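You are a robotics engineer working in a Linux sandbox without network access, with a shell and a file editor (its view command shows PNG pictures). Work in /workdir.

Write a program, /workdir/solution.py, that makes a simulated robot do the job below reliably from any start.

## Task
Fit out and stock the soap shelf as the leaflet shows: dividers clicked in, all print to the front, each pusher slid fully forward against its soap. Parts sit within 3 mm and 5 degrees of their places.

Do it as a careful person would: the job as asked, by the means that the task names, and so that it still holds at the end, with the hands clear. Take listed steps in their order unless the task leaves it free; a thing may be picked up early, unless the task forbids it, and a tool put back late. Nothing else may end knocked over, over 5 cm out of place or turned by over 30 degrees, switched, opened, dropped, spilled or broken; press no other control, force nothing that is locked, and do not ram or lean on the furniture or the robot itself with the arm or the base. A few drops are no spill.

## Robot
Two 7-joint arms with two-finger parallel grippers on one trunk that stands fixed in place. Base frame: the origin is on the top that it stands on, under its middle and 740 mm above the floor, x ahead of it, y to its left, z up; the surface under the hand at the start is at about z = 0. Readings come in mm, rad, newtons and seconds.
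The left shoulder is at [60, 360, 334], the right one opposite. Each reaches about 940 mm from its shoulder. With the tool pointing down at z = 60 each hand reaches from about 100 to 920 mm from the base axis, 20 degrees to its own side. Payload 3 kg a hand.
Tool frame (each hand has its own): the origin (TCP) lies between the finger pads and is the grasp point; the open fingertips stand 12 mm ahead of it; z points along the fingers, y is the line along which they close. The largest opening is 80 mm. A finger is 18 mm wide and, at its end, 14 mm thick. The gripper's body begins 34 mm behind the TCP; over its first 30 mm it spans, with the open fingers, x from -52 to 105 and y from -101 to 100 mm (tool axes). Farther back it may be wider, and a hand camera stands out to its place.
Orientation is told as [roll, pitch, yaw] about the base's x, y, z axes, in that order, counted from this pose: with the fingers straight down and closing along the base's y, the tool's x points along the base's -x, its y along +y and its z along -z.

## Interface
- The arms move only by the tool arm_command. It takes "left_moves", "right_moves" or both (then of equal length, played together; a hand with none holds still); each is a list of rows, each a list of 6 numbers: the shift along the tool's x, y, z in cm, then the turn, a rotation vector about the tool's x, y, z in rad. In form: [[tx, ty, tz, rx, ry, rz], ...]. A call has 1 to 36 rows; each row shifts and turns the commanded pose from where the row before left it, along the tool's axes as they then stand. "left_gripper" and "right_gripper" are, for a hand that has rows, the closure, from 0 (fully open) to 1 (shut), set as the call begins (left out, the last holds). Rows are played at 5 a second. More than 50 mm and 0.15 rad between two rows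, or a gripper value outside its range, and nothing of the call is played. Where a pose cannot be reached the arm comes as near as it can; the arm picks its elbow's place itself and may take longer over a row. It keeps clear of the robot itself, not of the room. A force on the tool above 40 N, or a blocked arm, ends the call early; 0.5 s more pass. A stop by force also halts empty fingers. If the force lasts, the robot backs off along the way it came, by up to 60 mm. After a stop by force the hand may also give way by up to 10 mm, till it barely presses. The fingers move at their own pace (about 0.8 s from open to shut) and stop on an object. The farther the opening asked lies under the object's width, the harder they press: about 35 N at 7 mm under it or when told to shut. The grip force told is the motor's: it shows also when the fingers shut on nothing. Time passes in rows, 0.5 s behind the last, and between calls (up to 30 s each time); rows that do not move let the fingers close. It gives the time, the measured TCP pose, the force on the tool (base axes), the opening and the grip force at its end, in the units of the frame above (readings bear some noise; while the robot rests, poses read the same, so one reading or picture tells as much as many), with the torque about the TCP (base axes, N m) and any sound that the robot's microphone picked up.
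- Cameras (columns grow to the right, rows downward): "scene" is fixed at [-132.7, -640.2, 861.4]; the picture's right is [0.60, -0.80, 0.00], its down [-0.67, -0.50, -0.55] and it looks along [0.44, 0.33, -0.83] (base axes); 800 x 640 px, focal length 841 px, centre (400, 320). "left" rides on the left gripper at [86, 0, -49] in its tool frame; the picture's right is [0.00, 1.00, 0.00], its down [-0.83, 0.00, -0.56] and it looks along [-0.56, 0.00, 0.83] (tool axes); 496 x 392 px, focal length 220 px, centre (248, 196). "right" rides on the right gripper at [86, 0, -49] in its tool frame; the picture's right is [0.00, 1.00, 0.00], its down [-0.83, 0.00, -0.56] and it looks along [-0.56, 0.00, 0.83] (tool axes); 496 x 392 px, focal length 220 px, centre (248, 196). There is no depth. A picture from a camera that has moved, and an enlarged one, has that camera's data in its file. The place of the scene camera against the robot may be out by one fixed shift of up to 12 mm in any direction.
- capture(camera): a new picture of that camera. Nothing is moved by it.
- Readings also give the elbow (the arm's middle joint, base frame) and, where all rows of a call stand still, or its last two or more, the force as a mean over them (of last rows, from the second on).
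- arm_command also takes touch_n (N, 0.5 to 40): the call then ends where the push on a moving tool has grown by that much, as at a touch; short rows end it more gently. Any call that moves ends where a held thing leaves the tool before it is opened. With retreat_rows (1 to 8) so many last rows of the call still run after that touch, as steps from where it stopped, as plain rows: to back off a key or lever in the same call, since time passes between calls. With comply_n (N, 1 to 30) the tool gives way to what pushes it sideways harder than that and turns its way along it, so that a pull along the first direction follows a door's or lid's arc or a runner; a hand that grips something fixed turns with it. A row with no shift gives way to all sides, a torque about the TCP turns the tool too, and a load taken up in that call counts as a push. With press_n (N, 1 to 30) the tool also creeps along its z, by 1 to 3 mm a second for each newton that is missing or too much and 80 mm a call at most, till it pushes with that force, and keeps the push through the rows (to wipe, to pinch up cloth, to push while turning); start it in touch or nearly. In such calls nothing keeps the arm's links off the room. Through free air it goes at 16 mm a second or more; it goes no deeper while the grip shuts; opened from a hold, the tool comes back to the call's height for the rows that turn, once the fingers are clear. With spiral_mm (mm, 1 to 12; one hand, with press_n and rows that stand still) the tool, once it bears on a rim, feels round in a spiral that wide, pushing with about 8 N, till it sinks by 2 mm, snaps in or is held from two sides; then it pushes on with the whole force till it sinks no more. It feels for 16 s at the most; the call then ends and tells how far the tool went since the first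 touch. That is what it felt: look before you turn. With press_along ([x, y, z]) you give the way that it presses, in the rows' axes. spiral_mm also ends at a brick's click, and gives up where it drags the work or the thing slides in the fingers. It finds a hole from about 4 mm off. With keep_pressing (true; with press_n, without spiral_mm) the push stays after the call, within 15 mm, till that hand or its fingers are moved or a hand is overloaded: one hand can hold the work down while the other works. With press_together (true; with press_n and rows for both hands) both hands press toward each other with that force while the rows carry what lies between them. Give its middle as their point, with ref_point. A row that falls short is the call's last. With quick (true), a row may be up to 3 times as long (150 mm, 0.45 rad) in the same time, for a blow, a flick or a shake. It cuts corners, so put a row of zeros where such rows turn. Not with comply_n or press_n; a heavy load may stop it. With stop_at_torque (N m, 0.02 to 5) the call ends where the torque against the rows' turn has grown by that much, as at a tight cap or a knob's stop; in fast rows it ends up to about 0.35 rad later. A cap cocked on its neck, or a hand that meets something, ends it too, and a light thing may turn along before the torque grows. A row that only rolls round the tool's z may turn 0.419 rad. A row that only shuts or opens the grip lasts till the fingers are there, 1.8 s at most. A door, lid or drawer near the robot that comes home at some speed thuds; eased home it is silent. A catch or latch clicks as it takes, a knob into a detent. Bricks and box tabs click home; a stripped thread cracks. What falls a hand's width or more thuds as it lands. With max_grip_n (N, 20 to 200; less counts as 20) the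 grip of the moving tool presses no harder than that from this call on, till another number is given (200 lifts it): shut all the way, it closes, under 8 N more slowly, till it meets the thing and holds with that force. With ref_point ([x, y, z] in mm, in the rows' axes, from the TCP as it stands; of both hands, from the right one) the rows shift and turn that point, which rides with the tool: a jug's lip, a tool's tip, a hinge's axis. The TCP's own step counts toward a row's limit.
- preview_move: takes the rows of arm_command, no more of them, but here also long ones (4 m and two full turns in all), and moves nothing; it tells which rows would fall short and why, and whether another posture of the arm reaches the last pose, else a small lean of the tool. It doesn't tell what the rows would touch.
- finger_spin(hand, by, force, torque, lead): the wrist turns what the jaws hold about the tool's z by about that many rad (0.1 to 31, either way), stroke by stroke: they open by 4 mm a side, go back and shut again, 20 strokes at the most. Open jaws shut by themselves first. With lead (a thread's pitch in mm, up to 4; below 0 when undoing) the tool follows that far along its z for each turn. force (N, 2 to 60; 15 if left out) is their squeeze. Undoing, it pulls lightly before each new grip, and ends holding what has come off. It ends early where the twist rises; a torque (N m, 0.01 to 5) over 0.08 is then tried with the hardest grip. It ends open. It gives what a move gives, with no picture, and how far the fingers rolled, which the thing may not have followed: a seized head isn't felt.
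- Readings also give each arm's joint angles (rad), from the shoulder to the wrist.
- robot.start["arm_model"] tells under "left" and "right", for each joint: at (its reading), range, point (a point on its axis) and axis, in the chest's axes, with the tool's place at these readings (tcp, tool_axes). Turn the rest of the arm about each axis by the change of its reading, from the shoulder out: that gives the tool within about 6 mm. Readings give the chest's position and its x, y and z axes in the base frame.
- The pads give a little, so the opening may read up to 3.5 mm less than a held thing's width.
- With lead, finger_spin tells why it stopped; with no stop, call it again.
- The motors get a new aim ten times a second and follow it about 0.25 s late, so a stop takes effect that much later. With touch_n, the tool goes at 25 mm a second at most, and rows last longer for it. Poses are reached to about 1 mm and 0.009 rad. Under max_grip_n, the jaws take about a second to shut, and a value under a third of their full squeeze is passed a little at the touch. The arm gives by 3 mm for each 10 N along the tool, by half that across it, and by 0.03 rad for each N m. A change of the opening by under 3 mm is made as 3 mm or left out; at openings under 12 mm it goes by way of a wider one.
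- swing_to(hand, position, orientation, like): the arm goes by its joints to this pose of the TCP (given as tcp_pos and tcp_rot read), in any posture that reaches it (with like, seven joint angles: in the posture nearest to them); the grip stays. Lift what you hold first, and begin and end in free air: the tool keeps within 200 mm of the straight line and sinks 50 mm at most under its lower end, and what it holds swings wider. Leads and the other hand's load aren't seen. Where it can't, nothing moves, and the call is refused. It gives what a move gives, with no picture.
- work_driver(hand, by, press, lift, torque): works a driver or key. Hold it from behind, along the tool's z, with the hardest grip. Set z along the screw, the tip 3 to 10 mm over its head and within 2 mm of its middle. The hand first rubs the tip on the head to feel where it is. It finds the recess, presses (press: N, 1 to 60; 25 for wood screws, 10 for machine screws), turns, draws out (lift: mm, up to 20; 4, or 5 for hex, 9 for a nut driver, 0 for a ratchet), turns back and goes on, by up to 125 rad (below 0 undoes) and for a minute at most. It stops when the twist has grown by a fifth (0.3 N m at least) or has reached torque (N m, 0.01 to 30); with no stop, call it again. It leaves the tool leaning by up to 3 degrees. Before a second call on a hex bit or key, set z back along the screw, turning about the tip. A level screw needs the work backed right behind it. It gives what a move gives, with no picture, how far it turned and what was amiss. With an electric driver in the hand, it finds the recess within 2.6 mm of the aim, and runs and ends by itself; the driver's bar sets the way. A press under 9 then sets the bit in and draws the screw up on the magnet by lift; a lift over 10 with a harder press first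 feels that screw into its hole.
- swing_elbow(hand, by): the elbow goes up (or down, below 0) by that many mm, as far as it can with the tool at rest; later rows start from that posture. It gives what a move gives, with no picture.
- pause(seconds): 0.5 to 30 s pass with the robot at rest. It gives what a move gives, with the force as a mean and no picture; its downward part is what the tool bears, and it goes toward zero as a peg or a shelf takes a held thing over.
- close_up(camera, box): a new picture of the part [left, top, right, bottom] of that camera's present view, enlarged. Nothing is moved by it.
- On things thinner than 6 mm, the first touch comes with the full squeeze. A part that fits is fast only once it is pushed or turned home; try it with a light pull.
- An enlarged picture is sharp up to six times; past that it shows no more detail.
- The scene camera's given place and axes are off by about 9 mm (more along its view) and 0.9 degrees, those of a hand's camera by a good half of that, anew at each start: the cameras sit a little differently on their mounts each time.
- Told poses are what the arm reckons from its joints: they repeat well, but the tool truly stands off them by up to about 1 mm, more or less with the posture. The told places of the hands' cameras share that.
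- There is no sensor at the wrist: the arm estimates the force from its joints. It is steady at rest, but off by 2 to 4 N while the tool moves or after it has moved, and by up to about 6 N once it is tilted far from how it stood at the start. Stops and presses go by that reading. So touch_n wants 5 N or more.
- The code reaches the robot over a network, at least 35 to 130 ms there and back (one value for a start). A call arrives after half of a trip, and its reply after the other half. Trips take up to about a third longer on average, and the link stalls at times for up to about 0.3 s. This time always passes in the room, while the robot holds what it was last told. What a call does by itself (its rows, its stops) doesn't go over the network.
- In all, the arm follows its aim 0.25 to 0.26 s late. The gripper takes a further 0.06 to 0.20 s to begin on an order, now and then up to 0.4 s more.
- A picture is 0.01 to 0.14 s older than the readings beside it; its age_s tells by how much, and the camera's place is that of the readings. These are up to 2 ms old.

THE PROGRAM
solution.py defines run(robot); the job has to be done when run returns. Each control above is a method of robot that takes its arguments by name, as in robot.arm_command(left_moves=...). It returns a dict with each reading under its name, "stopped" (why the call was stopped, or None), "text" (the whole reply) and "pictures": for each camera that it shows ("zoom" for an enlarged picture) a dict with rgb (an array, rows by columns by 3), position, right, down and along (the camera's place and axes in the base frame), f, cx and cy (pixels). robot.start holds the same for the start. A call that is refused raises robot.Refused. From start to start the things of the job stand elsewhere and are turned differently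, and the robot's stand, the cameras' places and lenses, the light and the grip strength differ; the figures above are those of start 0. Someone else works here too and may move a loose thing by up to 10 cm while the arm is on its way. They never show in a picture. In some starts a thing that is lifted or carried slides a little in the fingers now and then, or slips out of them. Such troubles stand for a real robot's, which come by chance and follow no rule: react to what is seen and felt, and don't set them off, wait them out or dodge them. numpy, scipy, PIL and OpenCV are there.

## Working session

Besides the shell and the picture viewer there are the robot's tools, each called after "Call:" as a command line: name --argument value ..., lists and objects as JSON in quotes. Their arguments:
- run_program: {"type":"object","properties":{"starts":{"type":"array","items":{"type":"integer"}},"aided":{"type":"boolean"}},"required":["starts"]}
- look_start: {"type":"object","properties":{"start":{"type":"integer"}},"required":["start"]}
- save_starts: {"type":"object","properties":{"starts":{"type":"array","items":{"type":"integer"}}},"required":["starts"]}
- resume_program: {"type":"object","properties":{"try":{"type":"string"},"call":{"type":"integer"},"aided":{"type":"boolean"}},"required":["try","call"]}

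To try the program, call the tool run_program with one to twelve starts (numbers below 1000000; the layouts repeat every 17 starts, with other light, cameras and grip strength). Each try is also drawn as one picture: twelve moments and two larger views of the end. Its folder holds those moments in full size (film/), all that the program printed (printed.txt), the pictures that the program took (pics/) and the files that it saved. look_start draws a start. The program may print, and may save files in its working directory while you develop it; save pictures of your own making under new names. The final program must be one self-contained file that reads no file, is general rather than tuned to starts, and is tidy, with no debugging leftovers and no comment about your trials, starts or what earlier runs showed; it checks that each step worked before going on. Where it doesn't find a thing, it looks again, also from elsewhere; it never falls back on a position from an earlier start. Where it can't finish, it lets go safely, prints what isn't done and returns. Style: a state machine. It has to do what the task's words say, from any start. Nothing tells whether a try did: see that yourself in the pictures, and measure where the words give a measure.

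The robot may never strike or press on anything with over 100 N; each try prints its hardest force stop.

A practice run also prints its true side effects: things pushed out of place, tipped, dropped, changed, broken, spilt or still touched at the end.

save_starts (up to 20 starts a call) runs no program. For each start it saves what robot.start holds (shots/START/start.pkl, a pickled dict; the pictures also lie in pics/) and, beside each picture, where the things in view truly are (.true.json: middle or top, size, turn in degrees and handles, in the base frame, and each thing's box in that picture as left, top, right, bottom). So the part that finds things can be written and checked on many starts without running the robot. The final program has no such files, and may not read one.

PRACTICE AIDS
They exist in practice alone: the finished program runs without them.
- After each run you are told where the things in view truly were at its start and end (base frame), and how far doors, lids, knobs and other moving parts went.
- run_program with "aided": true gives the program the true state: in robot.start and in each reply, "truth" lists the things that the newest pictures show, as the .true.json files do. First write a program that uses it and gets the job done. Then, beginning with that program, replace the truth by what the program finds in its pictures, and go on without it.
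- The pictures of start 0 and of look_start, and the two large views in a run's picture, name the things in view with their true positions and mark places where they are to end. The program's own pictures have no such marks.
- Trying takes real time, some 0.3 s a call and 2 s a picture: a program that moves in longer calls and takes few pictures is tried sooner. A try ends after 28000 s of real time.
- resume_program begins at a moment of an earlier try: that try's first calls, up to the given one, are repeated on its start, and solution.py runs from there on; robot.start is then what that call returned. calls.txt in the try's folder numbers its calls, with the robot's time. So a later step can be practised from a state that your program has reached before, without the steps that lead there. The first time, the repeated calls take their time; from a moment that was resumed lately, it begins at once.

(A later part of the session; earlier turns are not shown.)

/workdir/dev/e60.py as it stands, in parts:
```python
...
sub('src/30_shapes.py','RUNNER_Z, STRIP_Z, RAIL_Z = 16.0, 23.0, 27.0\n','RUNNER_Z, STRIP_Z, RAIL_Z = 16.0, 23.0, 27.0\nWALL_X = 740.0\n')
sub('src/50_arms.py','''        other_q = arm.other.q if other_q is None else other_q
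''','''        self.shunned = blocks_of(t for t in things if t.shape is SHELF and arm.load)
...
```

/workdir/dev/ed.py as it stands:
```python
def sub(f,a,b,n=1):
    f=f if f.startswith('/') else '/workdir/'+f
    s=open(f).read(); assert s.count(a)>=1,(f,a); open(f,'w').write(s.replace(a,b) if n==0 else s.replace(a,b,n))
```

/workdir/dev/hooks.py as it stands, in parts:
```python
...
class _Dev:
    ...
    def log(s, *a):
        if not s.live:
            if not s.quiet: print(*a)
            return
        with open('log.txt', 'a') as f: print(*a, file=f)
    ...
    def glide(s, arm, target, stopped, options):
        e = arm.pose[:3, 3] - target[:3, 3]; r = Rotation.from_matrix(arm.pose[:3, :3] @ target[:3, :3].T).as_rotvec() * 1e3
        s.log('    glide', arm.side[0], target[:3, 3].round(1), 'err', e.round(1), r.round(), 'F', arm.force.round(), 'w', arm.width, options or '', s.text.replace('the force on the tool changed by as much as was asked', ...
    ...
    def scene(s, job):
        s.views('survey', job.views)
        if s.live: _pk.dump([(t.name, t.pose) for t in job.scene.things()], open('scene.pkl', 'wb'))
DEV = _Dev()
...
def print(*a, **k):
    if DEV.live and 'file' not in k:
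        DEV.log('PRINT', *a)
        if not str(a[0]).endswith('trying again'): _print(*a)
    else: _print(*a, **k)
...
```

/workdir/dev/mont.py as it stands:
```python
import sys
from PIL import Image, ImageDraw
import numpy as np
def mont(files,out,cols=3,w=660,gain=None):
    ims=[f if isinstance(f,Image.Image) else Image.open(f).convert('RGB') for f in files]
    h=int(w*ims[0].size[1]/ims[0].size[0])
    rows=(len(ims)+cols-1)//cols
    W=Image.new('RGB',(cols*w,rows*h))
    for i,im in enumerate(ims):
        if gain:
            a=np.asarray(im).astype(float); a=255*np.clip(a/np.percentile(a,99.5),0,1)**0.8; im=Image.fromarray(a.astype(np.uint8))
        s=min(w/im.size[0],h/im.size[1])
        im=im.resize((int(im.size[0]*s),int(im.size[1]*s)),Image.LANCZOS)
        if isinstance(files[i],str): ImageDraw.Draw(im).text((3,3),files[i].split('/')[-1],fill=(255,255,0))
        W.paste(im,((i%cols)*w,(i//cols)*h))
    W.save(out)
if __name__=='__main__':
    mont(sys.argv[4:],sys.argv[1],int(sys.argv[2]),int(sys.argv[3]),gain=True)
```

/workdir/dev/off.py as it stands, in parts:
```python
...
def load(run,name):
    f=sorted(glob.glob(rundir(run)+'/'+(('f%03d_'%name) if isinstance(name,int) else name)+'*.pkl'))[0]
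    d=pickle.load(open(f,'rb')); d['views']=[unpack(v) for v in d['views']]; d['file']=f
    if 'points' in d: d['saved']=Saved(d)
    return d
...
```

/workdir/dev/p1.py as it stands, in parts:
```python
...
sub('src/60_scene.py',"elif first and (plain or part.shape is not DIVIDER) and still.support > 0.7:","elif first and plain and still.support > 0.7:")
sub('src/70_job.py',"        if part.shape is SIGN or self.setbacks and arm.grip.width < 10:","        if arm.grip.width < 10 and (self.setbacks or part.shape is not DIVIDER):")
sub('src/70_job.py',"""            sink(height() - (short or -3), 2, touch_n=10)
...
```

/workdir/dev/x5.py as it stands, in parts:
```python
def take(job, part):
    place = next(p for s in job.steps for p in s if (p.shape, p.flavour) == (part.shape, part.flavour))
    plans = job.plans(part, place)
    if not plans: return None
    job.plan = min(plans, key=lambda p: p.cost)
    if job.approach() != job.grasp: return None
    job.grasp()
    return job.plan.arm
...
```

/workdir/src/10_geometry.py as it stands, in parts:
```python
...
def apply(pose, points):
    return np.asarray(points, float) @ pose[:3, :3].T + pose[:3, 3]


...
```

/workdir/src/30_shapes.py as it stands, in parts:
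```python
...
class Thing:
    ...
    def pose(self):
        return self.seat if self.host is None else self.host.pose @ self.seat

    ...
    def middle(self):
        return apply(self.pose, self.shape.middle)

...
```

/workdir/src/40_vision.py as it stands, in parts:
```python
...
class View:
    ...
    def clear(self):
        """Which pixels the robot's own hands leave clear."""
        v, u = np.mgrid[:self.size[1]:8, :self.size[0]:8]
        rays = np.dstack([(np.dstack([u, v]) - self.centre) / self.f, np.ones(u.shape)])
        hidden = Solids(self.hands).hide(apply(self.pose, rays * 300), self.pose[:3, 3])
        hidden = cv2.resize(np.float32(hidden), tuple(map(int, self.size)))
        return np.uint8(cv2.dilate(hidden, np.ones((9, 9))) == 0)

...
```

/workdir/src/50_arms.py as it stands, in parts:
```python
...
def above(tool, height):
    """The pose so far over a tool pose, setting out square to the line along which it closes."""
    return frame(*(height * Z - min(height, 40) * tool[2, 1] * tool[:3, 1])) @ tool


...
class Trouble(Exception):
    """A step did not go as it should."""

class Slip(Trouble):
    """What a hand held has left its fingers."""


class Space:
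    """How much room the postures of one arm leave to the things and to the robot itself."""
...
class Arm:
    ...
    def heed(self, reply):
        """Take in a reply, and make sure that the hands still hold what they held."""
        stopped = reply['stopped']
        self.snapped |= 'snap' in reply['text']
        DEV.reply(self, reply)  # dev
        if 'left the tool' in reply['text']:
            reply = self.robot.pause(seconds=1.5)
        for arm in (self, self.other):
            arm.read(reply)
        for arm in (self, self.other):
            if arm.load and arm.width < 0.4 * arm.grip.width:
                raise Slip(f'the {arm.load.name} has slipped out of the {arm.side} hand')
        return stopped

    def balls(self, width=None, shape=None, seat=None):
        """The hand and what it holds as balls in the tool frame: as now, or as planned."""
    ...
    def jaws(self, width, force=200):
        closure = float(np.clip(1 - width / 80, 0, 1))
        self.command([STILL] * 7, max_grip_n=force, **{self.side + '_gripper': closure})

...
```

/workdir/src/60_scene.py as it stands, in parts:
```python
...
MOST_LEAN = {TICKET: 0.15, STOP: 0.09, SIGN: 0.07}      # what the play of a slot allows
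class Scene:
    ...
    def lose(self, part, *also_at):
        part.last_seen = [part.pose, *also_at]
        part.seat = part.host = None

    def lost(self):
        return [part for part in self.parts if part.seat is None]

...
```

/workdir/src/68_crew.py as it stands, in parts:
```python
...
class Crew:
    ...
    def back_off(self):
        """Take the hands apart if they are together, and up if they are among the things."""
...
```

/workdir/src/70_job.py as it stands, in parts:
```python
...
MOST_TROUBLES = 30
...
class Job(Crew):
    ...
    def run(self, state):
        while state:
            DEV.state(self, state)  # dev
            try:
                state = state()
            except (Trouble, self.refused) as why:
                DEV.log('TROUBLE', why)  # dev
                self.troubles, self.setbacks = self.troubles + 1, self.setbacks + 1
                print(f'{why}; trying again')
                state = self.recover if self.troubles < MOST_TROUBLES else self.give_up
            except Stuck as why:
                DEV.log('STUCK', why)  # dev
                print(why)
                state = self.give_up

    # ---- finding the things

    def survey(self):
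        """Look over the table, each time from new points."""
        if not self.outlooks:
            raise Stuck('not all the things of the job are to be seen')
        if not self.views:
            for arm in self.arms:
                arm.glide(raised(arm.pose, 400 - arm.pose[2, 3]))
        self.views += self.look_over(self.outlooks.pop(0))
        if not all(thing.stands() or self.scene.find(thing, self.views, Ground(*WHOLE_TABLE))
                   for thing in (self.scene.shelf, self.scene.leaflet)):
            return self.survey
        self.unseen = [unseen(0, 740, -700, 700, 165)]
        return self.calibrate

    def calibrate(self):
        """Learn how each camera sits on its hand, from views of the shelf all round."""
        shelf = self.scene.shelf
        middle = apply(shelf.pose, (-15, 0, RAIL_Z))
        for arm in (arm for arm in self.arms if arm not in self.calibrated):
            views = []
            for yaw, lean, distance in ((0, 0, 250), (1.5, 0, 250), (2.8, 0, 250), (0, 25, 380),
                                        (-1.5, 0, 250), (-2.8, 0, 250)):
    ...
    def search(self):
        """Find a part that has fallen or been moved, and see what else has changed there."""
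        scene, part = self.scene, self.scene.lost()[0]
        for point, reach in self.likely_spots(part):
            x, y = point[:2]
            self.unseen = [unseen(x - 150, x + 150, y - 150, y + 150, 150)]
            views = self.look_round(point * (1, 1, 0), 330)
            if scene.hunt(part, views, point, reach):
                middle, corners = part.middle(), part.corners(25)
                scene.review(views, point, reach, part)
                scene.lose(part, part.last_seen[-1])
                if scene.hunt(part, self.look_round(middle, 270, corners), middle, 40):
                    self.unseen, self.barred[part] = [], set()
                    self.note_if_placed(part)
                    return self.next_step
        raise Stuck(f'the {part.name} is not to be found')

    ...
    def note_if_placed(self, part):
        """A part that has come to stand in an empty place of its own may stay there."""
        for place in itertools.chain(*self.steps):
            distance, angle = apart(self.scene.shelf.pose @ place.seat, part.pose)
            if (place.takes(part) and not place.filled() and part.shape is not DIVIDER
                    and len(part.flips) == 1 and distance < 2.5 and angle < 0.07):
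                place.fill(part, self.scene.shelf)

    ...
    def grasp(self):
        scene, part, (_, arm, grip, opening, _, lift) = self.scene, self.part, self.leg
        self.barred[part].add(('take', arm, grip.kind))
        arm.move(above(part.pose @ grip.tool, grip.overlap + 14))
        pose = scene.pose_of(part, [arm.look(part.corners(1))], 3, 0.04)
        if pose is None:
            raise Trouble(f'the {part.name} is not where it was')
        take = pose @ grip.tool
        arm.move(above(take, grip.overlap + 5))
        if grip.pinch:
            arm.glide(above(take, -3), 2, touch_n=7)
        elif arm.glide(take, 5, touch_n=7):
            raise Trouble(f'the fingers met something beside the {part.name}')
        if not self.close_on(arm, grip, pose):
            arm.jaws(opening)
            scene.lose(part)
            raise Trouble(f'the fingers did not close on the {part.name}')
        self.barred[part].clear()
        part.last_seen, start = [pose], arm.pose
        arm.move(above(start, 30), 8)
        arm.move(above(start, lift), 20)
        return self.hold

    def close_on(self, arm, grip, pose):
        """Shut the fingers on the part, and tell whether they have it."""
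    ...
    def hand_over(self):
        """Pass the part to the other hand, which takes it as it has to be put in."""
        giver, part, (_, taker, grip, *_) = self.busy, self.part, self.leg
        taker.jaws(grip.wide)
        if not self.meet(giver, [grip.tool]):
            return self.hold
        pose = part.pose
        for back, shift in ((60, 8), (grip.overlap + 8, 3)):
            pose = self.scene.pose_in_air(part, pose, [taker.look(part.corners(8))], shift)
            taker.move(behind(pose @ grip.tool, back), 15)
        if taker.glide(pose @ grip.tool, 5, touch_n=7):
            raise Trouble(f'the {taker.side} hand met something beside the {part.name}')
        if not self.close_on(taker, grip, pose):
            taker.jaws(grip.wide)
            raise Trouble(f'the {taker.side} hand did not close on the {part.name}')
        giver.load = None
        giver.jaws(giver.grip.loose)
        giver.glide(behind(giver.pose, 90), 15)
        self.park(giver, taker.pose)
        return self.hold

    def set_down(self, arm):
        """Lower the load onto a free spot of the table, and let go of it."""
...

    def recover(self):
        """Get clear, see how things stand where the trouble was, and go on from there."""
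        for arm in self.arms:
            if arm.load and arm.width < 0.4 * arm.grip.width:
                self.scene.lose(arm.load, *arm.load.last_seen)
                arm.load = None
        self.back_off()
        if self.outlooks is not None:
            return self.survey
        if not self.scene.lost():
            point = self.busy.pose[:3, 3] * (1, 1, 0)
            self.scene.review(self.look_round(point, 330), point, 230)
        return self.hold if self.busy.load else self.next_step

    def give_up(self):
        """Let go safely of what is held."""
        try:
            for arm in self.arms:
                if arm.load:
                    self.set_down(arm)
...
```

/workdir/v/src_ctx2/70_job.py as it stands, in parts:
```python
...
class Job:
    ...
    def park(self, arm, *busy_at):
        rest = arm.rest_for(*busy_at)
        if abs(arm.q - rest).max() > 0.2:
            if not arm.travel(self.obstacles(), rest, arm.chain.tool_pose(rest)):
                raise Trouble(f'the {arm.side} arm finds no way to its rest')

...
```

```bash
cd /workdir && cat dev/off.py dev/res.sh dev/brief.sh; cat dev/hooks.py | head -220; cat build.py
```

```text
import pickle,time,json,glob,os,sys
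for _f in sorted(glob.glob('/workdir/src/*.py'))+['/workdir/dev/hooks.py']: exec(compile(open(_f).read(),_f,'exec'))
from PIL import Image, ImageDraw
from mont import mont
LAY=json.load(open('/workdir/v/layouts.json'))
def unpack(d):
    c=Camera.__new__(Camera); c.mount=d['mount']; c.table=d['table']; c.drawn=frame(86.0, 0.0, -49.0, pitch=-0.5975) @ frame(yaw=np.pi / 2)
    v=View.__new__(View); v.camera=c; v.rgb=d['rgb']; v.hands=d['hands']; v.tool=d['tool']; v.f=d['f']; v.centre=d['centre']; v.size=np.array(v.rgb.shape[1::-1]); v.cache={}
    return v
class Saved:
    def __init__(s,d): s.points,s.ways,s.own=d['points'],d['ways'],d['own']
    def placed(s,p): return [(p@a,b) for a,b in s.own]
def rundir(r):
    if os.path.isdir('/workdir/runs/'+r): return '/workdir/runs/'+r
    return sorted(glob.glob('/workdir/runs/%s*'%r))[-1] if not os.path.isdir(r) else r
def load(run,name):
    f=sorted(glob.glob(rundir(run)+'/'+(('f%03d_'%name) if isinstance(name,int) else name)+'*.pkl'))[0]
    d=pickle.load(open(f,'rb')); d['views']=[unpack(v) for v in d['views']]; d['file']=f
    if 'points' in d: d['saved']=Saved(d)
    return d
def gray(a,s=1): return Image.fromarray(np.uint8(np.clip(a*255*s,0,255))).convert('RGB')
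def draw(v,items,up=2,blocks=(),label='',every=1):
    a=v.rgb.astype(float); a=255*np.clip(a/np.percentile(a,99.5),0,1)**0.7
    im=Image.fromarray(a.astype(np.uint8)).resize((a.shape[1]*up,a.shape[0]*up),Image.BICUBIC); d=ImageDraw.Draw(im)
    B=list(blocks)+[x for s,p in items for x in s.placed(p)]
    for k,(s,p) in enumerate(items):
        px,ok=v.sees(apply(p,s.points[::every]),B)
        for u in (px[ok]+.5)*up-.5: d.rectangle([u[0]-.6,u[1]-.6,u[0]+.6,u[1]+.6],fill=[(255,0,0),(0,255,255),(255,0,255)][k%3])
    d.text((4,4),label,fill=(255,255,0))
    return im
import __main__
class Refused(Exception): pass
__main__.Refused=Refused
def job_at(run,name): return _restore(sorted(glob.glob(rundir(run)+'/s*%s*.pkl'%name))[-1],None)[0]
def views_of(run,job,lo=1,hi=9999):
    out=[]
    for f in sorted(glob.glob(rundir(run)+'/pics/*_zoom.json')):
        n=int(os.path.basename(f).split('_')[0])
        if not lo<=n<=hi: continue
        p=json.load(open(f)); p['rgb']=np.array(Image.open(f[:-4]+'png').convert('RGB'))
        cam=job.arms[0 if p['position'][1]>0 else 1].camera
        v=View(p,cam,np.zeros(3),[]); v.tool[:3,3]=np.array(p['position'])-v.tool[:3,:3]@cam.drawn[:3,3]
        v.hands=hand_shape(80,camera=False).placed(v.tool); v.n=n; out.append(v)
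    return out
def sheet(ims,W=4,size=(400,316),path='/workdir/v/a.png'):
    im=Image.new('RGB',(W*size[0],((len(ims)+W-1)//W)*size[1]))
    for k,a in enumerate(ims): im.paste(a.resize(size),(k%W*size[0],k//W*size[1]))
    im.save(path)
#!/bin/bash
# res.sh RUN STATE [nth from end] : prints snapshot and call number
d=/workdir/runs/$1; n=${3:-1}
line=$(grep -n "^== $2 " $d/log.txt | tail -$n | head -1); ln=${line%%:*}; c=$(echo "$line" | sed 's/.*call \([0-9]*\).*/\1/')
r=$(head -$ln $d/log.txt | grep -c '^refused')
printf "%s/s%04d_%s.pkl call %d\n" $d $c $2 $((c-r))
#!/bin/bash
# brief.sh RUNPREFIX
for d in /workdir/runs/$1*; do echo "## $(basename $d) $(grep '^==' $d/log.txt | tail -1 | cut -c3-) refused $(grep -c '^refused' $d/log.txt) handovers $(grep -c '^== hand_over' $d/log.txt)"
grep -E "TROUBLE|STUCK|SLID|VERDICT|PRINT Not|^== show" $d/log.txt | cut -c1-${2:-260} | uniq -c | sed 's/^ *1 /  /' | head -${3:-14}; done


import pickle as _pk, time as _time, os as _os
from PIL import Image as _Image, ImageDraw as _Draw
np.set_printoptions(precision=2, suppress=True, linewidth=200)
class _Dev:
    n = 0; t = 0.0; truth = None; live = False; calls = 0; opts = {}; quiet = False
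    def start(s, robot):
        s.live = True; s.t0 = _time.time(); s.robot = robot
        s.truth = robot.start.get('truth')
        _pk.dump(robot.start, open('start.pkl', 'wb'))
    def log(s, *a):
        if not s.live:
            if not s.quiet: print(*a)
            return
        with open('log.txt', 'a') as f: print(*a, file=f)
    def reply(s, arm, r):
        s.t = r['time_s']; s.calls += 1
        keep = [l for l in r['text'].split('\n') if not l.startswith(('left_', 'right_', 'time_s', 'chest', 'left joints', 'right joints')) and l.strip()]
        s.text = ' | '.join(keep)
    def glide(s, arm, target, stopped, options):
        e = arm.pose[:3, 3] - target[:3, 3]; r = Rotation.from_matrix(arm.pose[:3, :3] @ target[:3, :3].T).as_rotvec() * 1e3
        s.log('    glide', arm.side[0], target[:3, 3].round(1), 'err', e.round(1), r.round(), 'F', arm.force.round(), 'w', arm.width, options or '', s.text.replace('the force on the tool changed by as much as was asked', 'TOUCH').split('; the commanded')[0][:200])
    def swing(s, arm, q, pose, stopped):
        dq = abs(arm.q - q).max()
        if dq > 0.05 or stopped or len(s.text) > 150: s.log('    swing', arm.side[0], pose[:3, 3].round(), q, 'dq %.2f' % dq, stopped or '', s.text[:250])
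    def refused(s, arm, space, why, q):
        c, r = arm.chain.balls(q[None], space.on_tool); d = cdist(c[0], space.other_centres) - space.other_radii - r[:, None]
        s.log('refused', str(why)[:24], arm.side[0], arm.q, q, 'other', arm.other.q, 'room %.0f' % space.room(q[None])[0], 'gap %.0f' % d.min(), [int(k) for k in np.unravel_index(d.argmin(), d.shape)])
    def verdict(s, job):
        try: s.robot.capture(camera='scene')
        except Exception: pass
        r = s.robot.capture(camera='scene'); T = r.get('truth')
        if not T: return
        _pk.dump(T, open('end_truth.pkl', 'wb')); out = []; shelf = job.scene.shelf.pose
        for step in job.steps:
            for pl in step:
                if pl.shape is PUSHER: continue
                kind = {DIVIDER: 'divider', STOP: 'front stop', SIGN: 'sign', BOX: '%s soap box' % pl.flavour, TICKET: '%s soap ticket' % pl.flavour}[pl.shape]
                seat = pl.seat.copy()
                if pl.shape is BOX: seat[0, 3] = -56 if 'first' in pl.name else -24
                want = apply(shelf @ seat, pl.shape.middle); c = [t for t in T if kind in t['name'] and 'centre' in t]
                t = min(c, key=lambda t: np.linalg.norm(t['centre'] - want)) if c else None
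                if t is None or np.linalg.norm(t['centre'] - want) > 25: out.append(pl.name + ' ?'); continue
                d = t['centre'] - want; yaw = (t['yaw'] + 90 - np.degrees(yaw_of(shelf)) + 180) % 360 - 180
                if pl.shape in (DIVIDER, STOP): yaw = (yaw + 90) % 180 - 90
                if np.linalg.norm(d) > 2.4 or t['tilt'] > 3 or abs(yaw) > 3: out.append('%s %s tilt %s yaw %.0f' % (pl.name, d.round(1), t['tilt'], yaw))
        s.log('VERDICT', out)
    def state(s, job, state):
        s.now = state.__name__
        s.log('== %s  call %d t=%.0f real=%.0f' % (state.__name__, s.count, s.t, _time.time() - getattr(s, 't0', 0)))
        if s.live and state.__name__ not in ('survey', 'calibrate', 'take_stock'): _snapshot(job, state)
    def found(s, thing, pose):
        if pose is not None and thing.shape in (DIVIDER, STOP, SIGN, BOX, TICKET) and thing.seat is not None: s.held(thing)
        s.log('  found', thing.name, None if pose is None else (pose[:3, 3].round(1), round(float(np.degrees(yaw_of(pose))), 1)))
    def pack(s, v):
        return dict(rgb=v.rgb, tool=v.tool, f=v.f, centre=v.centre, hands=v.hands, mount=v.camera.mount, table=v.camera.table)
    def fit(s, name, fit, save=True):
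        s.n += 1
        s.log('   fit %03d' % s.n, name, 'sup %.2f n %d' % (fit.support, fit.visible), 'd', fit.change[:3], (fit.change[3:] * 1e3).round(1))
        if s.live and save:
            shape = [k for k, v in globals().items() if v is fit.shape]
            _pk.dump(dict(views=[s.pack(v) for v in fit.views], shape=shape[0] if shape else None, guess=fit.guess, pose=fit.pose, spread=fit.spread, blocks=fit.blocks, pivot=fit.pivot,
                          points=fit.shape.points, ways=fit.shape.ways, own=fit.shape.placed(np.eye(4))), open('f%03d_%s.pkl' % (s.n, name.replace(' ', '_')), 'wb'))
    def true_of(s, part):
        kind = {DIVIDER: 'divider', STOP: 'front stop', SIGN: 'sign', BOX: '%s soap box' % part.flavour, TICKET: '%s soap ticket' % part.flavour}[part.shape]
        c = [t for t in s.truth or [] if kind in t['name'] and 'centre' in t]
        return min(c, key=lambda t: np.linalg.norm(t['centre'] - part.middle())) if c else None
    def held(s, part):
        t = s.true_of(part)
        if t:
            d = (t['centre'] - part.middle()) @ part.pose[:3, :3]
            s.log('   TRUE', part.name, 'd', d.round(1), 'tilt', t['tilt'], 'believed %.1f' % np.degrees(np.arccos(min(1, part.pose[2, 2]))), 'OFF' if np.linalg.norm(d) > 2.5 else '')
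    def offset(s, job): return np.eye(4)
    def look(s, name, job, arm, part, pose):
        if s.opts.get('looks'):
            s.fit(name, Fit([arm.look(apply(pose, part.shape.corners))], part.shape, pose, (2, 2, 1, .02, .02, .02), job.scene.near(pose, part), pivot=(inverse(pose) @ arm.pose)[:3, 3]))
    def views(s, name, views):
        if s.live: _pk.dump(dict(views=[s.pack(v) for v in views]), open('v_%s.pkl' % name, 'wb'))
    def scene(s, job):
        s.views('survey', job.views)
        if s.live: _pk.dump([(t.name, t.pose) for t in job.scene.things()], open('scene.pkl', 'wb'))
DEV = _Dev()

class _Counting:
    def __init__(s, robot): s._r = robot; s.start = robot.start; s.Refused = robot.Refused
    def __getattr__(s, name):
        f = getattr(s._r, name)
        def call(*a, **k):
            DEV.count += 1
            r = f(*a, **k)
            if 'truth' in r and r['truth']: DEV.truth = r['truth']
            return r
        return call
DEV.count = 0
def _named():
    return {id(v): k for k, v in globals().items() if isinstance(v, (type, Shape)) and not k.startswith('_') and getattr(v, '__module__', '').split('.')[0] not in ('scipy', 'builtins')}
def _snapshot(job, state):
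    names = _named()
    class P(_pk.Pickler):
        def persistent_id(s, o):
            if isinstance(o, _Counting): return 'ROBOT'
            if isinstance(o, View): return 'NONE'
            return names.get(id(o))
    with open('s%04d_%s.pkl' % (DEV.count, state.__name__), 'wb') as f: P(f).dump((job, state.__name__, DEV.count, DEV.n))
def _restore(path, robot):
    class U(_pk.Unpickler):
        def persistent_load(s, k): return robot if k == 'ROBOT' else None if k == 'NONE' else globals()[k]
    job, name, DEV.count, DEV.n = U(open(path, 'rb')).load()
    return job, name
def run(robot):
    DEV.start(robot); robot = _Counting(robot)
    if 'resume' in DEV.opts:
        job, name = _restore(DEV.opts['resume'], robot)
        for k, v in DEV.opts.get('set', {}).items(): setattr(job, k, v)
        if 'script' in DEV.opts: return DEV.opts['script'](job)
        job.run(getattr(job, DEV.opts.get('state', name)))
    else:
        job = Job(robot)
        if 'script' in DEV.opts:
            state = job.survey
            while state != job.next_step: state = state()
            return DEV.opts['script'](job)
        job.run(job.survey)
    DEV.verdict(job)
    if 'drop' in DEV.opts: raise SystemError('probe')
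_print = print
def print(*a, **k):
    if DEV.live and 'file' not in k:
        DEV.log('PRINT', *a)
        if not str(a[0]).endswith('trying again'): _print(*a)
    else: _print(*a, **k)
_swing = Arm.swing
def _swing_drop(self, q, pose):
    o = DEV.opts.get('drop'); part = self.load
    if o and part is not None and DEV.live and getattr(DEV, 'now', '') in ('carry', 'hand_over'):
        if not hasattr(DEV, 'rng'): DEV.rng = np.random.default_rng(int(abs(DEV.robot.start['pictures']['scene']['position'][0]) * 10) + o.get('seed', 0)); DEV.dropped = set()
        kind = {DIVIDER: 'divider', STOP: 'stop', SIGN: 'sign', BOX: 'box', TICKET: 'ticket'}[part.shape]
        if kind not in DEV.dropped and DEV.rng.random() < o.get(kind, 0) * min(1, abs(q - self.q).max() / 0.9):
            DEV.dropped.add(kind); mid = self.q + (q - self.q) * DEV.rng.uniform(0.1, 0.9)
            _swing(self, mid, self.chain.tool_pose(mid))
            DEV.log('INJECTED DROP', part.name, self.pose[:3, 3].round())
            self.jaws(self.grip.width + 8); self.jaws(0)
    _swing(self, q, pose)
Arm.swing = _swing_drop
import glob,sys,re
final=len(sys.argv)>1 and sys.argv[1]=='final'
parts=[open(f).read() for f in sorted(glob.glob('/workdir/src/*.py'))]
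if final:
    s=''.join(l for l in ''.join(parts).splitlines(True) if not l.rstrip().endswith('# dev'))
else:
    s=''.join(parts)+open('/workdir/dev/hooks.py').read()+'\n'+'\n'.join(sys.argv[1:])+'\n'
compile(s,'solution.py','exec'); open('/workdir/solution.py','w').write(s); print(len(s.splitlines()),'lines')
```

```bash
cd /workdir/dev && cat > e1.py <<'EOF'
from ed import sub
J='src/70_job.py'
sub(J,'''                self.troubles, self.setbacks = self.troubles + 1, self.setbacks + 1
                print(f'{why}; trying again')
                state = self.recover if self.troubles < MOST_TROUBLES else self.give_up
            except Stuck as why:
                DEV.log('STUCK', why)  # dev
                print(why)
                state = self.give_up
''','''                print(f'{why}; trying again')
                self.note_slips()
                self.troubles, self.setbacks = self.troubles + 1, self.setbacks + 1
                state = (self.recover if self.troubles < MOST_TROUBLES else
                         self.give_up if self.troubles < MOST_TROUBLES + 3 else self.report)
            except Stuck as why:
                DEV.log('STUCK', why)  # dev
                print(why)
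                self.troubles, state = MOST_TROUBLES, self.give_up
''')
sub(J,'''                    and len(part.flips) == 1 and distance < 2.5 and angle < 0.07):''',
'''                    and len(part.flips) == 1 and distance < 4 and angle < 0.07 + MOST_LEAN.get(part.shape, 0)):''')
sub(J,'''        if grip.pinch:
            arm.glide(above(take, -3), 2, touch_n=7)
        elif arm.glide(take, 5, touch_n=7):
            raise Trouble(f'the fingers met something beside the {part.name}')
''','''        stopped = arm.glide(above(take, -3 * grip.pinch), 2 if grip.pinch else 5, touch_n=7)
        if stopped and (not grip.pinch or arm.pose[2, 3] > take[2, 3] + 3):
            raise Trouble(f'the fingers met something beside the {part.name}')
''')
sub(J,'''        if not self.close_on(taker, grip, pose):
            taker.jaws(grip.wide)
            raise Trouble(f'the {taker.side} hand did not close on the {part.name}')
        giver.load = None
''','''        giver.load = None
        if not self.close_on(taker, grip, pose):
            giver.load = part
            taker.jaws(grip.wide)
            raise Trouble(f'the {taker.side} hand did not close on the {part.name}')
''')
sub(J,'''    def recover(self):
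        """Get clear, see how things stand where the trouble was, and go on from there."""
        for arm in self.arms:
            if arm.load and arm.width < 0.4 * arm.grip.width:
                self.scene.lose(arm.load, *arm.load.last_seen)
                arm.load = None
        self.back_off()
''','''    def note_slips(self):
        for arm in (arm for arm in self.arms if arm.has_lost_load()):
            self.scene.lose(arm.load, *arm.load.last_seen)
            arm.load = None

    def recover(self):
        """Get clear, see how things stand where the trouble was, and go on from there."""
        self.back_off()
''')
sub(J,'''        try:
            for arm in self.arms:
                if arm.load:
                    self.set_down(arm)
            self.back_off()
        except (Trouble, self.refused) as why:
            print(why)
        return self.finish

    def finish(self):
        try:
            for arm in self.arms:
                self.park(arm)
        except (Trouble, self.refused) as why:
            print(why)
        missing''','''        self.back_off()
        for arm in (arm for arm in self.arms if arm.load):
            self.set_down(arm)
            self.back_off()
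        return self.finish

    def finish(self):
        for arm in self.arms:
            self.park(arm)
        return self.report

    def report(self):
        missing''')
sub(J,'''                    self.unseen, self.barred[part] = [], set()
''','''                    self.unseen = []
                    if np.linalg.norm(part.middle() - was_at) > 8:
                        self.barred[part].clear()
''')
sub(J,'''        scene, part = self.scene, self.scene.lost()[0]
        for point''','''        scene, part = self.scene, self.scene.lost()[0]
        was_at = apply(part.last_seen[0], part.shape.middle)
        for point''')
A='src/50_arms.py'
sub(A,'''        for arm in (self, self.other):
            if arm.load and arm.width < 0.4 * arm.grip.width:
                raise Slip(f'the {arm.load.name} has slipped out of the {arm.side} hand')
        return stopped
''','''        for arm in (self, self.other):
            if arm.has_lost_load():
                raise Trouble(f'the {arm.load.name} has slipped out of the {arm.side} hand')
        return stopped

    def has_lost_load(self):
        return self.load is not None and self.width < 0.4 * self.grip.width
''')
sub(A,'''class Slip(Trouble):
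    """What a hand held has left its fingers."""


''','')
EOF
python3 e1.py; cd ..; grep -n "Slip\b" src/*.py dev/hooks.py; sed -i "s/^    if 'drop' in DEV.opts: raise SystemError('probe')$//" dev/hooks.py; python3 build.py
for f in runs/03[5-9]* runs/04[01]*; do grep -a -B400 "has slipped out" $f/log.txt 2>/dev/null| grep -aE "^==|TROUBLE.*slipped" | grep -a -B1 TROUBLE | grep -av '^--' | paste - - | awk -v f=$(basename $f) '{print f, $2, $9, $10, $11}'; done | head -70
```

```text
2743 lines
038_start5 insert divider has slipped
038_start5 grasp rose soap has
038_start6 grasp rose soap has
038_start6 grasp rose soap has
038_start6 grasp ocean soap has
038_start9 hand_over ocean ticket has
040_start36 carry divider has slipped
040_start36 insert divider has slipped
040_start37 grasp lemon soap has
040_start45 grasp front stop has
040_start47 hand_over rose soap has
041_start65 carry rose ticket has
```

Call:
run_program --starts '[100,101,102,103,104,105,106,107]' --aided true

```text
start 100: the program ran to its end; ended at 1253 s after 890 calls; force stops 0; side effects: none; picture: runs/043_start100/film.png
truly, at the start (base frame, mm): front stop middle [370.0, -336.0, 27.0], turned -91.0 degrees; rose soap ticket middle [290.0, -335.0, 21.0], turned -91.0 degrees; rose soap box middle [517.0, 379.0, 44.0], turned 168.0 degrees; front stop middle [410.0, -337.0, 27.0], turned -91.0 degrees; lemon soap ticket middle [330.0, -335.0, 21.0], turned -91.0 degrees; lemon soap box middle [295.0, 267.0, 44.0], turned 107.0 degrees; front stop middle [450.0, -337.0, 27.0], turned -91.0 degrees; ocean soap ticket middle [250.0, -334.0, 21.0], turned -91.0 degrees; ocean soap box middle [399.0, 167.0, 44.0], turned 103.0 degrees; ocean soap box middle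 [171.0, 71.0, 44.0], turned 132.0 degrees; offer sign middle [451.0, 285.0, 82.0], turned -90.0 degrees; divider middle [318.0, -153.0, 30.0], turned -93.0 degrees; divider middle [316.0, -189.0, 30.0], turned -93.0 degrees; divider middle [314.0, -225.0, 30.0], turned -93.0 degrees; divider middle [312.0, -261.0, 30.0], turned -93.0 degrees; leaflet middle [607.0, -91.0, 133.0], turned -94.0 degrees
truly, at the end (base frame, mm): front stop middle [273.0, 66.0, 35.0], turned -90.0 degrees; rose soap ticket middle [234.0, 66.0, 29.0], turned -90.0 degrees; rose soap box middle [294.0, 66.0, 60.0], turned -90.0 degrees; rose soap box middle [326.0, 64.0, 60.0], turned -90.0 degrees; front stop middle [273.0, 0.0, 35.0], turned -90.0 degrees; lemon soap ticket middle [234.0, 0.0, 29.0], turned -90.0 degrees; lemon soap box middle [326.0, -1.0, 60.0], turned -90.0 degrees; lemon soap box middle [294.0, -1.0, 60.0], turned -90.0 degrees; front stop middle [273.0, -65.0, 35.0], turned -90.0 degrees; ocean soap ticket middle [235.0, -66.0, 29.0], turned -90.0 degrees; ocean soap box middle [294.0, -67.0, 60.0], turned -90.0 degrees; ocean soap box middle [326.0, -66.0, 60.0], turned -90.0 degrees; offer sign middle [434.0, 0.0, 90.0], turned -90.0 degrees; divider middle [350.0, -99.0, 38.0], turned -90.0 degrees; divider middle [350.0, -33.0, 38.0], turned -90.0 degrees; divider middle [350.0, 33.0, 38.0], turned -90.0 degrees
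truly, parts that move: left pusher slides from 0 (shut) to 118 (open) mm: -0 at the start, -0 to -0 on the way, -0 at the end
The shelf is fitted out and stocked.

start 101: the program ran to its end; ended at 1558 s after 1108 calls; force stops 0; side effects: none; picture: runs/043_start101/film.png
truly, at the start (base frame, mm): front stop middle [338.0, -241.0, 27.0], turned -96.0 degrees; rose soap box middle [307.0, 527.0, 44.0], turned -30.0 degrees; front stop middle [378.0, -245.0, 27.0], turned -96.0 degrees; lemon soap ticket middle [298.0, -237.0, 21.0], turned -96.0 degrees; lemon soap box middle [271.0, 427.0, 44.0], turned 128.0 degrees; lemon soap box middle [232.0, 316.0, 44.0], turned 32.0 degrees; front stop middle [418.0, -249.0, 27.0], turned -96.0 degrees; ocean soap box middle [404.0, 317.0, 44.0], turned -131.0 degrees; ocean soap box middle [531.0, 450.0, 44.0], turned -24.0 degrees; offer sign middle [449.0, 474.0, 82.0], turned -92.0 degrees; divider middle [318.0, -39.0, 30.0], turned -90.0 degrees; divider middle [318.0, -75.0, 30.0], turned -90.0 degrees; divider middle [318.0, -111.0, 30.0], turned -90.0 degrees; divider middle [318.0, -147.0, 30.0], turned -90.0 degrees; leaflet middle [636.0, 60.0, 133.0], turned -89.0 degrees; sign holder middle [448.0, 474.0, 16.0], turned -92.0 degrees
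truly, at the end (base frame, mm): front stop middle [273.0, 150.0, 35.0], turned -90.0 degrees; rose soap ticket middle [233.0, 217.0, 29.0], turned -90.0 degrees; rose soap box middle [294.0, 216.0, 60.0], turned -90.0 degrees; rose soap box middle [326.0, 216.0, 60.0], turned -90.0 degrees; front stop middle [273.0, 217.0, 35.0], turned -90.0 degrees; lemon soap ticket middle [234.0, 150.0, 29.0], turned -90.0 degrees; lemon soap box middle [294.0, 150.0, 60.0], turned -90.0 degrees; lemon soap box middle [326.0, 150.0, 60.0], turned -90.0 degrees; front stop middle [273.0, 84.0, 35.0], turned -90.0 degrees; ocean soap ticket middle [234.0, 85.0, 29.0], turned -90.0 degrees; ocean soap box middle [326.0, 84.0, 60.0], turned -90.0 degrees; ocean soap box middle [294.0, 84.0, 60.0], turned -90.0 degrees; offer sign middle [433.0, 150.0, 90.0], turned -90.0 degrees; divider middle [350.0, 51.0, 38.0], turned -90.0 degrees; divider middle [350.0, 117.0, 38.0], turned -90.0 degrees; divider middle [350.0, 183.0, 38.0], turned -90.0 degrees
truly, parts that move: right pusher slides from 0 (shut) to 118 (open) mm: -0 at the start, -0 to 58 on the way, 58 at the end; left pusher slides from 0 (shut) to 118 (open) mm: -0 at the start, -0 to 58 on the way, 58 at the end; middle pusher slides from 0 (shut) to 118 (open) mm: -0 at the start, -0 to 58 on the way, 58 at the end
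The shelf is fitted out and stocked.

start 102: the program ran to its end; ended at 1508 s after 979 calls; force stops 0; side effects: none; picture: runs/043_start102/film.png
truly, at the start (base frame, mm): front stop middle [377.0, -555.0, 27.0], turned -102.0 degrees; rose soap ticket middle [299.0, -538.0, 21.0], turned -102.0 degrees; rose soap box middle [516.0, -218.0, 44.0], turned -89.0 degrees; front stop middle [416.0, -564.0, 27.0], turned -102.0 degrees; lemon soap ticket middle [338.0, -547.0, 21.0], turned -102.0 degrees; lemon soap box middle [490.0, 290.0, 44.0], turned -176.0 degrees; lemon soap box middle [328.0, 23.0, 44.0], turned 43.0 degrees; front stop middle [456.0, -573.0, 27.0], turned -102.0 degrees; ocean soap ticket middle [260.0, -530.0, 21.0], turned -102.0 degrees; ocean soap box middle [315.0, 109.0, 44.0], turned -62.0 degrees; ocean soap box middle [560.0, 169.0, 44.0], turned 121.0 degrees; offer sign middle [425.0, 129.0, 82.0], turned -86.0 degrees; divider middle [371.0, -327.0, 30.0], turned -89.0 degrees; divider middle [371.0, -363.0, 30.0], turned -89.0 degrees; divider middle [372.0, -399.0, 30.0], turned -89.0 degrees; divider middle [372.0, -435.0, 30.0], turned -89.0 degrees
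truly, at the end (base frame, mm): front stop middle [273.0, -84.0, 35.0], turned -90.0 degrees; rose soap ticket middle [234.0, -84.0, 29.0], turned -91.0 degrees; rose soap box middle [326.0, -84.0, 60.0], turned -90.0 degrees; rose soap box middle [294.0, -85.0, 60.0], turned -90.0 degrees; front stop middle [273.0, -150.0, 35.0], turned -90.0 degrees; lemon soap ticket middle [337.0, -546.0, 21.0], turned -103.0 degrees; lemon soap box middle [326.0, -150.0, 60.0], turned -90.0 degrees; lemon soap box middle [294.0, -150.0, 60.0], turned -90.0 degrees; front stop middle [272.0, -215.0, 35.0], turned -90.0 degrees; ocean soap ticket middle [65.0, -1.0, 1.0], turned -90.0 degrees; ocean soap box middle [326.0, -217.0, 60.0], turned -90.0 degrees; ocean soap box middle [294.0, -216.0, 60.0], turned -90.0 degrees; offer sign middle [425.0, 129.0, 82.0], turned -86.0 degrees; divider middle [350.0, -249.0, 38.0], turned -90.0 degrees; divider middle [350.0, -183.0, 38.0], turned -90.0 degrees; divider middle [350.0, -117.0, 38.0], turned -90.0 degrees
no grip serves for the ocean ticket
Not done: ocean ticket, lemon ticket, sign

start 103: the program ran to its end; ended at 1342 s after 960 calls; force stops 0; side effects: none; picture: runs/043_start103/film.png
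truly, at the start (base frame, mm): front stop middle [367.0, -438.0, 27.0], turned -81.0 degrees; rose soap ticket middle [288.0, -450.0, 21.0], turned -81.0 degrees; rose soap box middle [304.0, 142.0, 44.0], turned 93.0 degrees; rose soap box middle [162.0, 192.0, 44.0], turned 69.0 degrees; front stop middle [407.0, -432.0, 27.0], turned -81.0 degrees; lemon soap ticket middle [328.0, -444.0, 21.0], turned -81.0 degrees; lemon soap box middle [272.0, 298.0, 44.0], turned -121.0 degrees; lemon soap box middle [476.0, 396.0, 44.0], turned 169.0 degrees; front stop middle [446.0, -425.0, 27.0], turned -81.0 degrees; ocean soap ticket middle [249.0, -457.0, 21.0], turned -81.0 degrees; ocean soap box middle [495.0, 54.0, 44.0], turned -32.0 degrees; ocean soap box middle [234.0, 194.0, 44.0], turned -80.0 degrees; offer sign middle [423.0, 216.0, 82.0], turned -73.0 degrees; divider middle [316.0, -221.0, 30.0], turned -89.0 degrees; divider middle [317.0, -257.0, 30.0], turned -89.0 degrees; divider middle [317.0, -293.0, 30.0], turned -89.0 degrees
truly, at the end (base frame, mm): front stop middle [273.0, 17.0, 35.0], turned -90.0 degrees; rose soap ticket middle [234.0, 17.0, 29.0], turned -90.0 degrees; rose soap box middle [294.0, 17.0, 60.0], turned -90.0 degrees; rose soap box middle [326.0, 17.0, 60.0], turned -90.0 degrees; front stop middle [272.0, -49.0, 35.0], turned -90.0 degrees; lemon soap ticket middle [234.0, -50.0, 29.0], turned -90.0 degrees; lemon soap box middle [326.0, -51.0, 60.0], turned -90.0 degrees; lemon soap box middle [294.0, -49.0, 60.0], turned -90.0 degrees; front stop middle [274.0, -116.0, 35.0], turned -90.0 degrees; ocean soap ticket middle [234.0, -116.0, 29.0], turned -90.0 degrees; ocean soap box middle [326.0, -115.0, 60.0],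 turned -90.0 degrees; ocean soap box middle [294.0, -115.0, 60.0], turned -90.0 degrees; offer sign middle [434.0, -50.0, 90.0], turned -90.0 degrees; divider middle [350.0, -149.0, 38.0], turned -90.0 degrees; divider middle [350.0, -83.0, 38.0], turned -90.0 degrees; divider middle [350.0, -17.0, 38.0], turned -90.0 degrees
The shelf is fitted out and stocked.

start 104: the program ran to its end; ended at 1902 s after 1314 calls; force stops 0; side effects: none; picture: runs/043_start104/film.png
truly, at the start (base frame, mm): front stop middle [344.0, -533.0, 27.0], turned -83.0 degrees; rose soap ticket middle [265.0, -542.0, 21.0], turned -83.0 degrees; rose soap box middle [271.0, 154.0, 44.0], turned 141.0 degrees; front stop middle [384.0, -528.0, 27.0], turned -83.0 degrees; lemon soap ticket middle [304.0, -538.0, 21.0], turned -83.0 degrees; lemon soap box middle [551.0, 92.0, 44.0], turned -23.0 degrees; lemon soap box middle [159.0, 181.0, 44.0], turned -73.0 degrees; front stop middle [423.0, -523.0, 27.0], turned -83.0 degrees; ocean soap ticket middle [225.0, -547.0, 21.0], turned -83.0 degrees; ocean soap box middle [405.0, 345.0, 44.0], turned -48.0 degrees; offer sign middle [435.0, 105.0, 82.0], turned -101.0 degrees; divider middle [310.0, -310.0, 30.0], turned -94.0 degrees; divider middle [308.0, -345.0, 30.0], turned -94.0 degrees; divider middle [305.0, -381.0, 30.0], turned -94.0 degrees; divider middle [302.0, -417.0, 30.0], turned -94.0 degrees; leaflet middle [597.0, -196.0, 133.0], turned -85.0 degrees
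truly, at the end (base frame, mm): front stop middle [273.0, -84.0, 35.0], turned -90.0 degrees; rose soap ticket middle [234.0, -85.0, 29.0], turned -90.0 degrees; rose soap box middle [294.0, -83.0, 60.0], turned -90.0 degrees; rose soap box middle [326.0, -85.0, 60.0], turned -90.0 degrees; front stop middle [273.0, -150.0, 35.0], turned -90.0 degrees; lemon soap ticket middle [235.0, -150.0, 29.0], turned -90.0 degrees; lemon soap box middle [294.0, -151.0, 60.0], turned -90.0 degrees; lemon soap box middle [326.0, -149.0, 60.0], turned -90.0 degrees; front stop middle [273.0, -215.0, 35.0], turned -90.0 degrees; ocean soap ticket middle [234.0, -216.0, 29.0], turned -90.0 degrees; ocean soap box middle [294.0, -214.0, 60.0], turned -90.0 degrees; ocean soap box middle [326.0, -215.0, 60.0], turned -90.0 degrees; offer sign middle [434.0, -149.0, 90.0], turned -90.0 degrees; divider middle [350.0, -249.0, 38.0], turned -90.0 degrees; divider middle [350.0, -183.0, 38.0], turned -90.0 degrees; divider middle [350.0, -51.0, 38.0], turned -90.0 degrees
The shelf is fitted out and stocked.

start 105: the program ran to its end; ended at 1455 s after 968 calls; force stops 0; side effects: none; picture: runs/043_start105/film.png
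truly, at the start (base frame, mm): front stop middle [368.0, -548.0, 27.0], turned -83.0 degrees; rose soap ticket middle [289.0, -558.0, 21.0], turned -83.0 degrees; rose soap box middle [342.0, 213.0, 44.0], turned -92.0 degrees; rose soap box middle [320.0, 77.0, 44.0], turned 116.0 degrees; front stop middle [408.0, -543.0, 27.0], turned -83.0 degrees; lemon soap ticket middle [329.0, -553.0, 21.0], turned -83.0 degrees; front stop middle [448.0, -538.0, 27.0], turned -83.0 degrees; ocean soap ticket middle [249.0, -563.0, 21.0], turned -83.0 degrees; ocean soap box middle [201.0, 184.0, 44.0], turned 56.0 degrees; ocean soap box middle [350.0, 311.0, 44.0], turned 87.0 degrees; offer sign middle [468.0, 151.0, 82.0], turned -97.0 degrees; divider middle [350.0, -327.0, 30.0], turned -95.0 degrees; divider middle [347.0, -362.0, 30.0], turned -95.0 degrees; divider middle [344.0, -398.0, 30.0], turned -95.0 degrees; divider middle [341.0, -434.0, 30.0], turned -95.0 degrees; divider holder middle [346.0, -380.0, 6.0], turned -95.0 degrees
truly, at the end (base frame, mm): front stop middle [273.0, -84.0, 35.0], turned -90.0 degrees; rose soap ticket middle [234.0, -84.0, 29.0], turned -90.0 degrees; rose soap box middle [294.0, -85.0, 60.0], turned -90.0 degrees; rose soap box middle [326.0, -84.0, 60.0], turned -90.0 degrees; front stop middle [273.0, -150.0, 35.0], turned -90.0 degrees; lemon soap ticket middle [234.0, -150.0, 29.0], turned -90.0 degrees; lemon soap box middle [294.0, -151.0, 60.0], turned -90.0 degrees; lemon soap box middle [326.0, -152.0, 60.0], turned -90.0 degrees; front stop middle [274.0, -216.0, 35.0], turned -90.0 degrees; ocean soap ticket middle [233.0, -216.0, 29.0], turned -90.0 degrees; ocean soap box middle [326.0, -216.0, 60.0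], turned -90.0 degrees; ocean soap box middle [294.0, -215.0, 60.0], turned -90.0 degrees; offer sign middle [434.0, -150.0, 90.0], turned -90.0 degrees; divider middle [350.0, -117.0, 38.0], turned -90.0 degrees; divider middle [350.0, -51.0, 38.0], turned -90.0 degrees; divider middle [350.0, -183.0, 38.0], turned -90.0 degrees
truly, parts that move: left pusher slides from 0 (shut) to 118 (open) mm: -0 at the start, -0 to -0 on the way, 0 at the end; right pusher slides from 0 (shut) to 118 (open) mm: 0 at the start, 0 to 0 on the way, 0 at the end; middle pusher slides from 0 (shut) to 118 (open) mm: 0 at the start, 0 to 0 on the way, 0 at the end
The shelf is fitted out and stocked.

start 106: the program ran to its end; ended at 3411 s after 2288 calls; force stops 14, the hardest at 52 N; side effects: none; picture: runs/043_start106/film.png
truly, at the start (base frame, mm): front stop middle [273.0, -568.0, 27.0], turned -94.0 degrees; rose soap ticket middle [193.0, -563.0, 21.0], turned -94.0 degrees; rose soap box middle [94.0, -22.0, 44.0], turned -69.0 degrees; rose soap box middle [448.0, -151.0, 44.0], turned 131.0 degrees; front stop middle [313.0, -571.0, 27.0], turned -94.0 degrees; lemon soap ticket middle [233.0, -566.0, 21.0], turned -94.0 degrees; lemon soap box middle [282.0, 248.0, 44.0], turned 13.0 degrees; front stop middle [353.0, -574.0, 27.0], turned -94.0 degrees; ocean soap ticket middle [153.0, -560.0, 21.0], turned -94.0 degrees; ocean soap box middle [410.0, 244.0, 44.0], turned 101.0 degrees; offer sign middle [423.0, 81.0, 82.0], turned -97.0 degrees; divider middle [343.0, -366.0, 30.0], turned -99.0 degrees; divider middle [338.0, -401.0, 30.0], turned -99.0 degrees; divider middle [332.0, -437.0, 30.0], turned -99.0 degrees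; divider middle [327.0, -472.0, 30.0], turned -99.0 degrees; leaflet middle [600.0, -186.0, 133.0], turned -93.0 degrees
truly, at the end (base frame, mm): front stop middle [224.0, -200.0, 35.0], turned -90.0 degrees; rose soap ticket middle [185.0, -134.0, 29.0], turned -90.0 degrees; rose soap box middle [276.0, -134.0, 60.0], turned -90.0 degrees; rose soap box middle [244.0, -134.0, 60.0], turned -90.0 degrees; front stop middle [224.0, -266.0, 35.0], turned -90.0 degrees; lemon soap ticket middle [186.0, -201.0, 29.0], turned -90.0 degrees; lemon soap box middle [245.0, -199.0, 60.0], turned -90.0 degrees; lemon soap box middle [277.0, -201.0, 60.0], turned -90.0 degrees; front stop middle [224.0, -134.0, 35.0], turned -90.0 degrees; ocean soap ticket middle [186.0, -266.0, 28.0], turned -90.0 degrees; ocean soap box middle [277.0, -265.0, 60.0], turned -90.0 degrees; ocean soap box middle [245.0, -267.0, 60.0], turned -90.0 degrees; offer sign middle [384.0, -199.0, 90.0], turned -90.0 degrees; divider middle [300.0, -101.0, 38.0], turned -90.0 degrees; divider middle [301.0, -299.0, 38.0], turned -90.0 degrees; divider middle [301.0, -233.0, 38.0], turned -90.0 degrees
truly, parts that move: right pusher slides from 0 (shut) to 118 (open) mm: -0 at the start, -0 to 58 on the way, 58 at the end; left pusher slides from 0 (shut) to 118 (open) mm: 0 at the start, 0 to 58 on the way, 58 at the end; middle pusher slides from 0 (shut) to 118 (open) mm: 0 at the start, 0 to 58 on the way, 58 at the end
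Not done: ocean ticket (it leans)

start 107: the program ran to its end; ended at 1704 s after 1213 calls; force stops 0; side effects: none; picture: runs/043_start107/film.png
truly, at the start (base frame, mm): rose soap box middle [454.0, 627.0, 44.0], turned 131.0 degrees; rose soap box middle [243.0, 320.0, 44.0], turned 17.0 degrees; front stop middle [373.0, -230.0, 27.0], turned -91.0 degrees; lemon soap box middle [404.0, 426.0, 44.0], turned 150.0 degrees; lemon soap box middle [294.0, 432.0, 44.0], turned -122.0 degrees; front stop middle [413.0, -231.0, 27.0], turned -91.0 degrees; ocean soap box middle [216.0, 405.0, 44.0], turned -9.0 degrees; ocean soap box middle [319.0, 545.0, 44.0], turned 104.0 degrees; offer sign middle [551.0, 408.0, 82.0], turned -83.0 degrees; divider middle [351.0, -19.0, 30.0], turned -83.0 degrees; divider middle [355.0, -55.0, 30.0], turned -83.0 degrees; divider middle [359.0, -91.0, 30.0], turned -83.0 degrees; divider middle [363.0, -126.0, 30.0], turned -83.0 degrees; leaflet middle [606.0, 42.0, 133.0], turned -90.0 degrees; sign holder middle [550.0, 408.0, 16.0], turned -83.0 degrees; left pusher middle [407.0, 216.0, 44.0], slid to -0.0 (shut 0.0, open 118.0)
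truly, at the end (base frame, mm): front stop middle [273.0, 150.0, 35.0], turned -90.0 degrees; rose soap ticket middle [233.0, 218.0, 29.0], turned -90.0 degrees; rose soap box middle [326.0, 217.0, 60.0], turned -90.0 degrees; rose soap box middle [294.0, 217.0, 60.0], turned -90.0 degrees; front stop middle [273.0, 217.0, 35.0], turned -90.0 degrees; lemon soap ticket middle [233.0, 151.0, 29.0], turned -90.0 degrees; lemon soap box middle [294.0, 151.0, 60.0], turned -90.0 degrees; lemon soap box middle [326.0, 150.0, 60.0], turned -90.0 degrees; front stop middle [273.0, 85.0, 35.0], turned -90.0 degrees; ocean soap ticket middle [233.0, 85.0, 29.0], turned -90.0 degrees; ocean soap box middle [325.0, 84.0, 60.0], turned -90.0 degrees; ocean soap box middle [293.0, 85.0, 60.0], turned -90.0 degrees; offer sign middle [433.0, 150.0, 90.0], turned -90.0 degrees; divider middle [349.0, 52.0, 38.0], turned -90.0 degrees; divider middle [349.0, 118.0, 38.0], turned -90.0 degrees; divider middle [350.0, 184.0, 38.0], turned -90.0 degrees
truly, parts that move: left pusher slides from 0 (shut) to 118 (open) mm: -0 at the start, -0 to 58 on the way, 58 at the end; right pusher slides from 0 (shut) to 118 (open) mm: -0 at the start, -0 to 58 on the way, 58 at the end; middle pusher slides from 0 (shut) to 118 (open) mm: -0 at the start, -0 to 58 on the way, 58 at the end
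Not done: sign (it leans)
```

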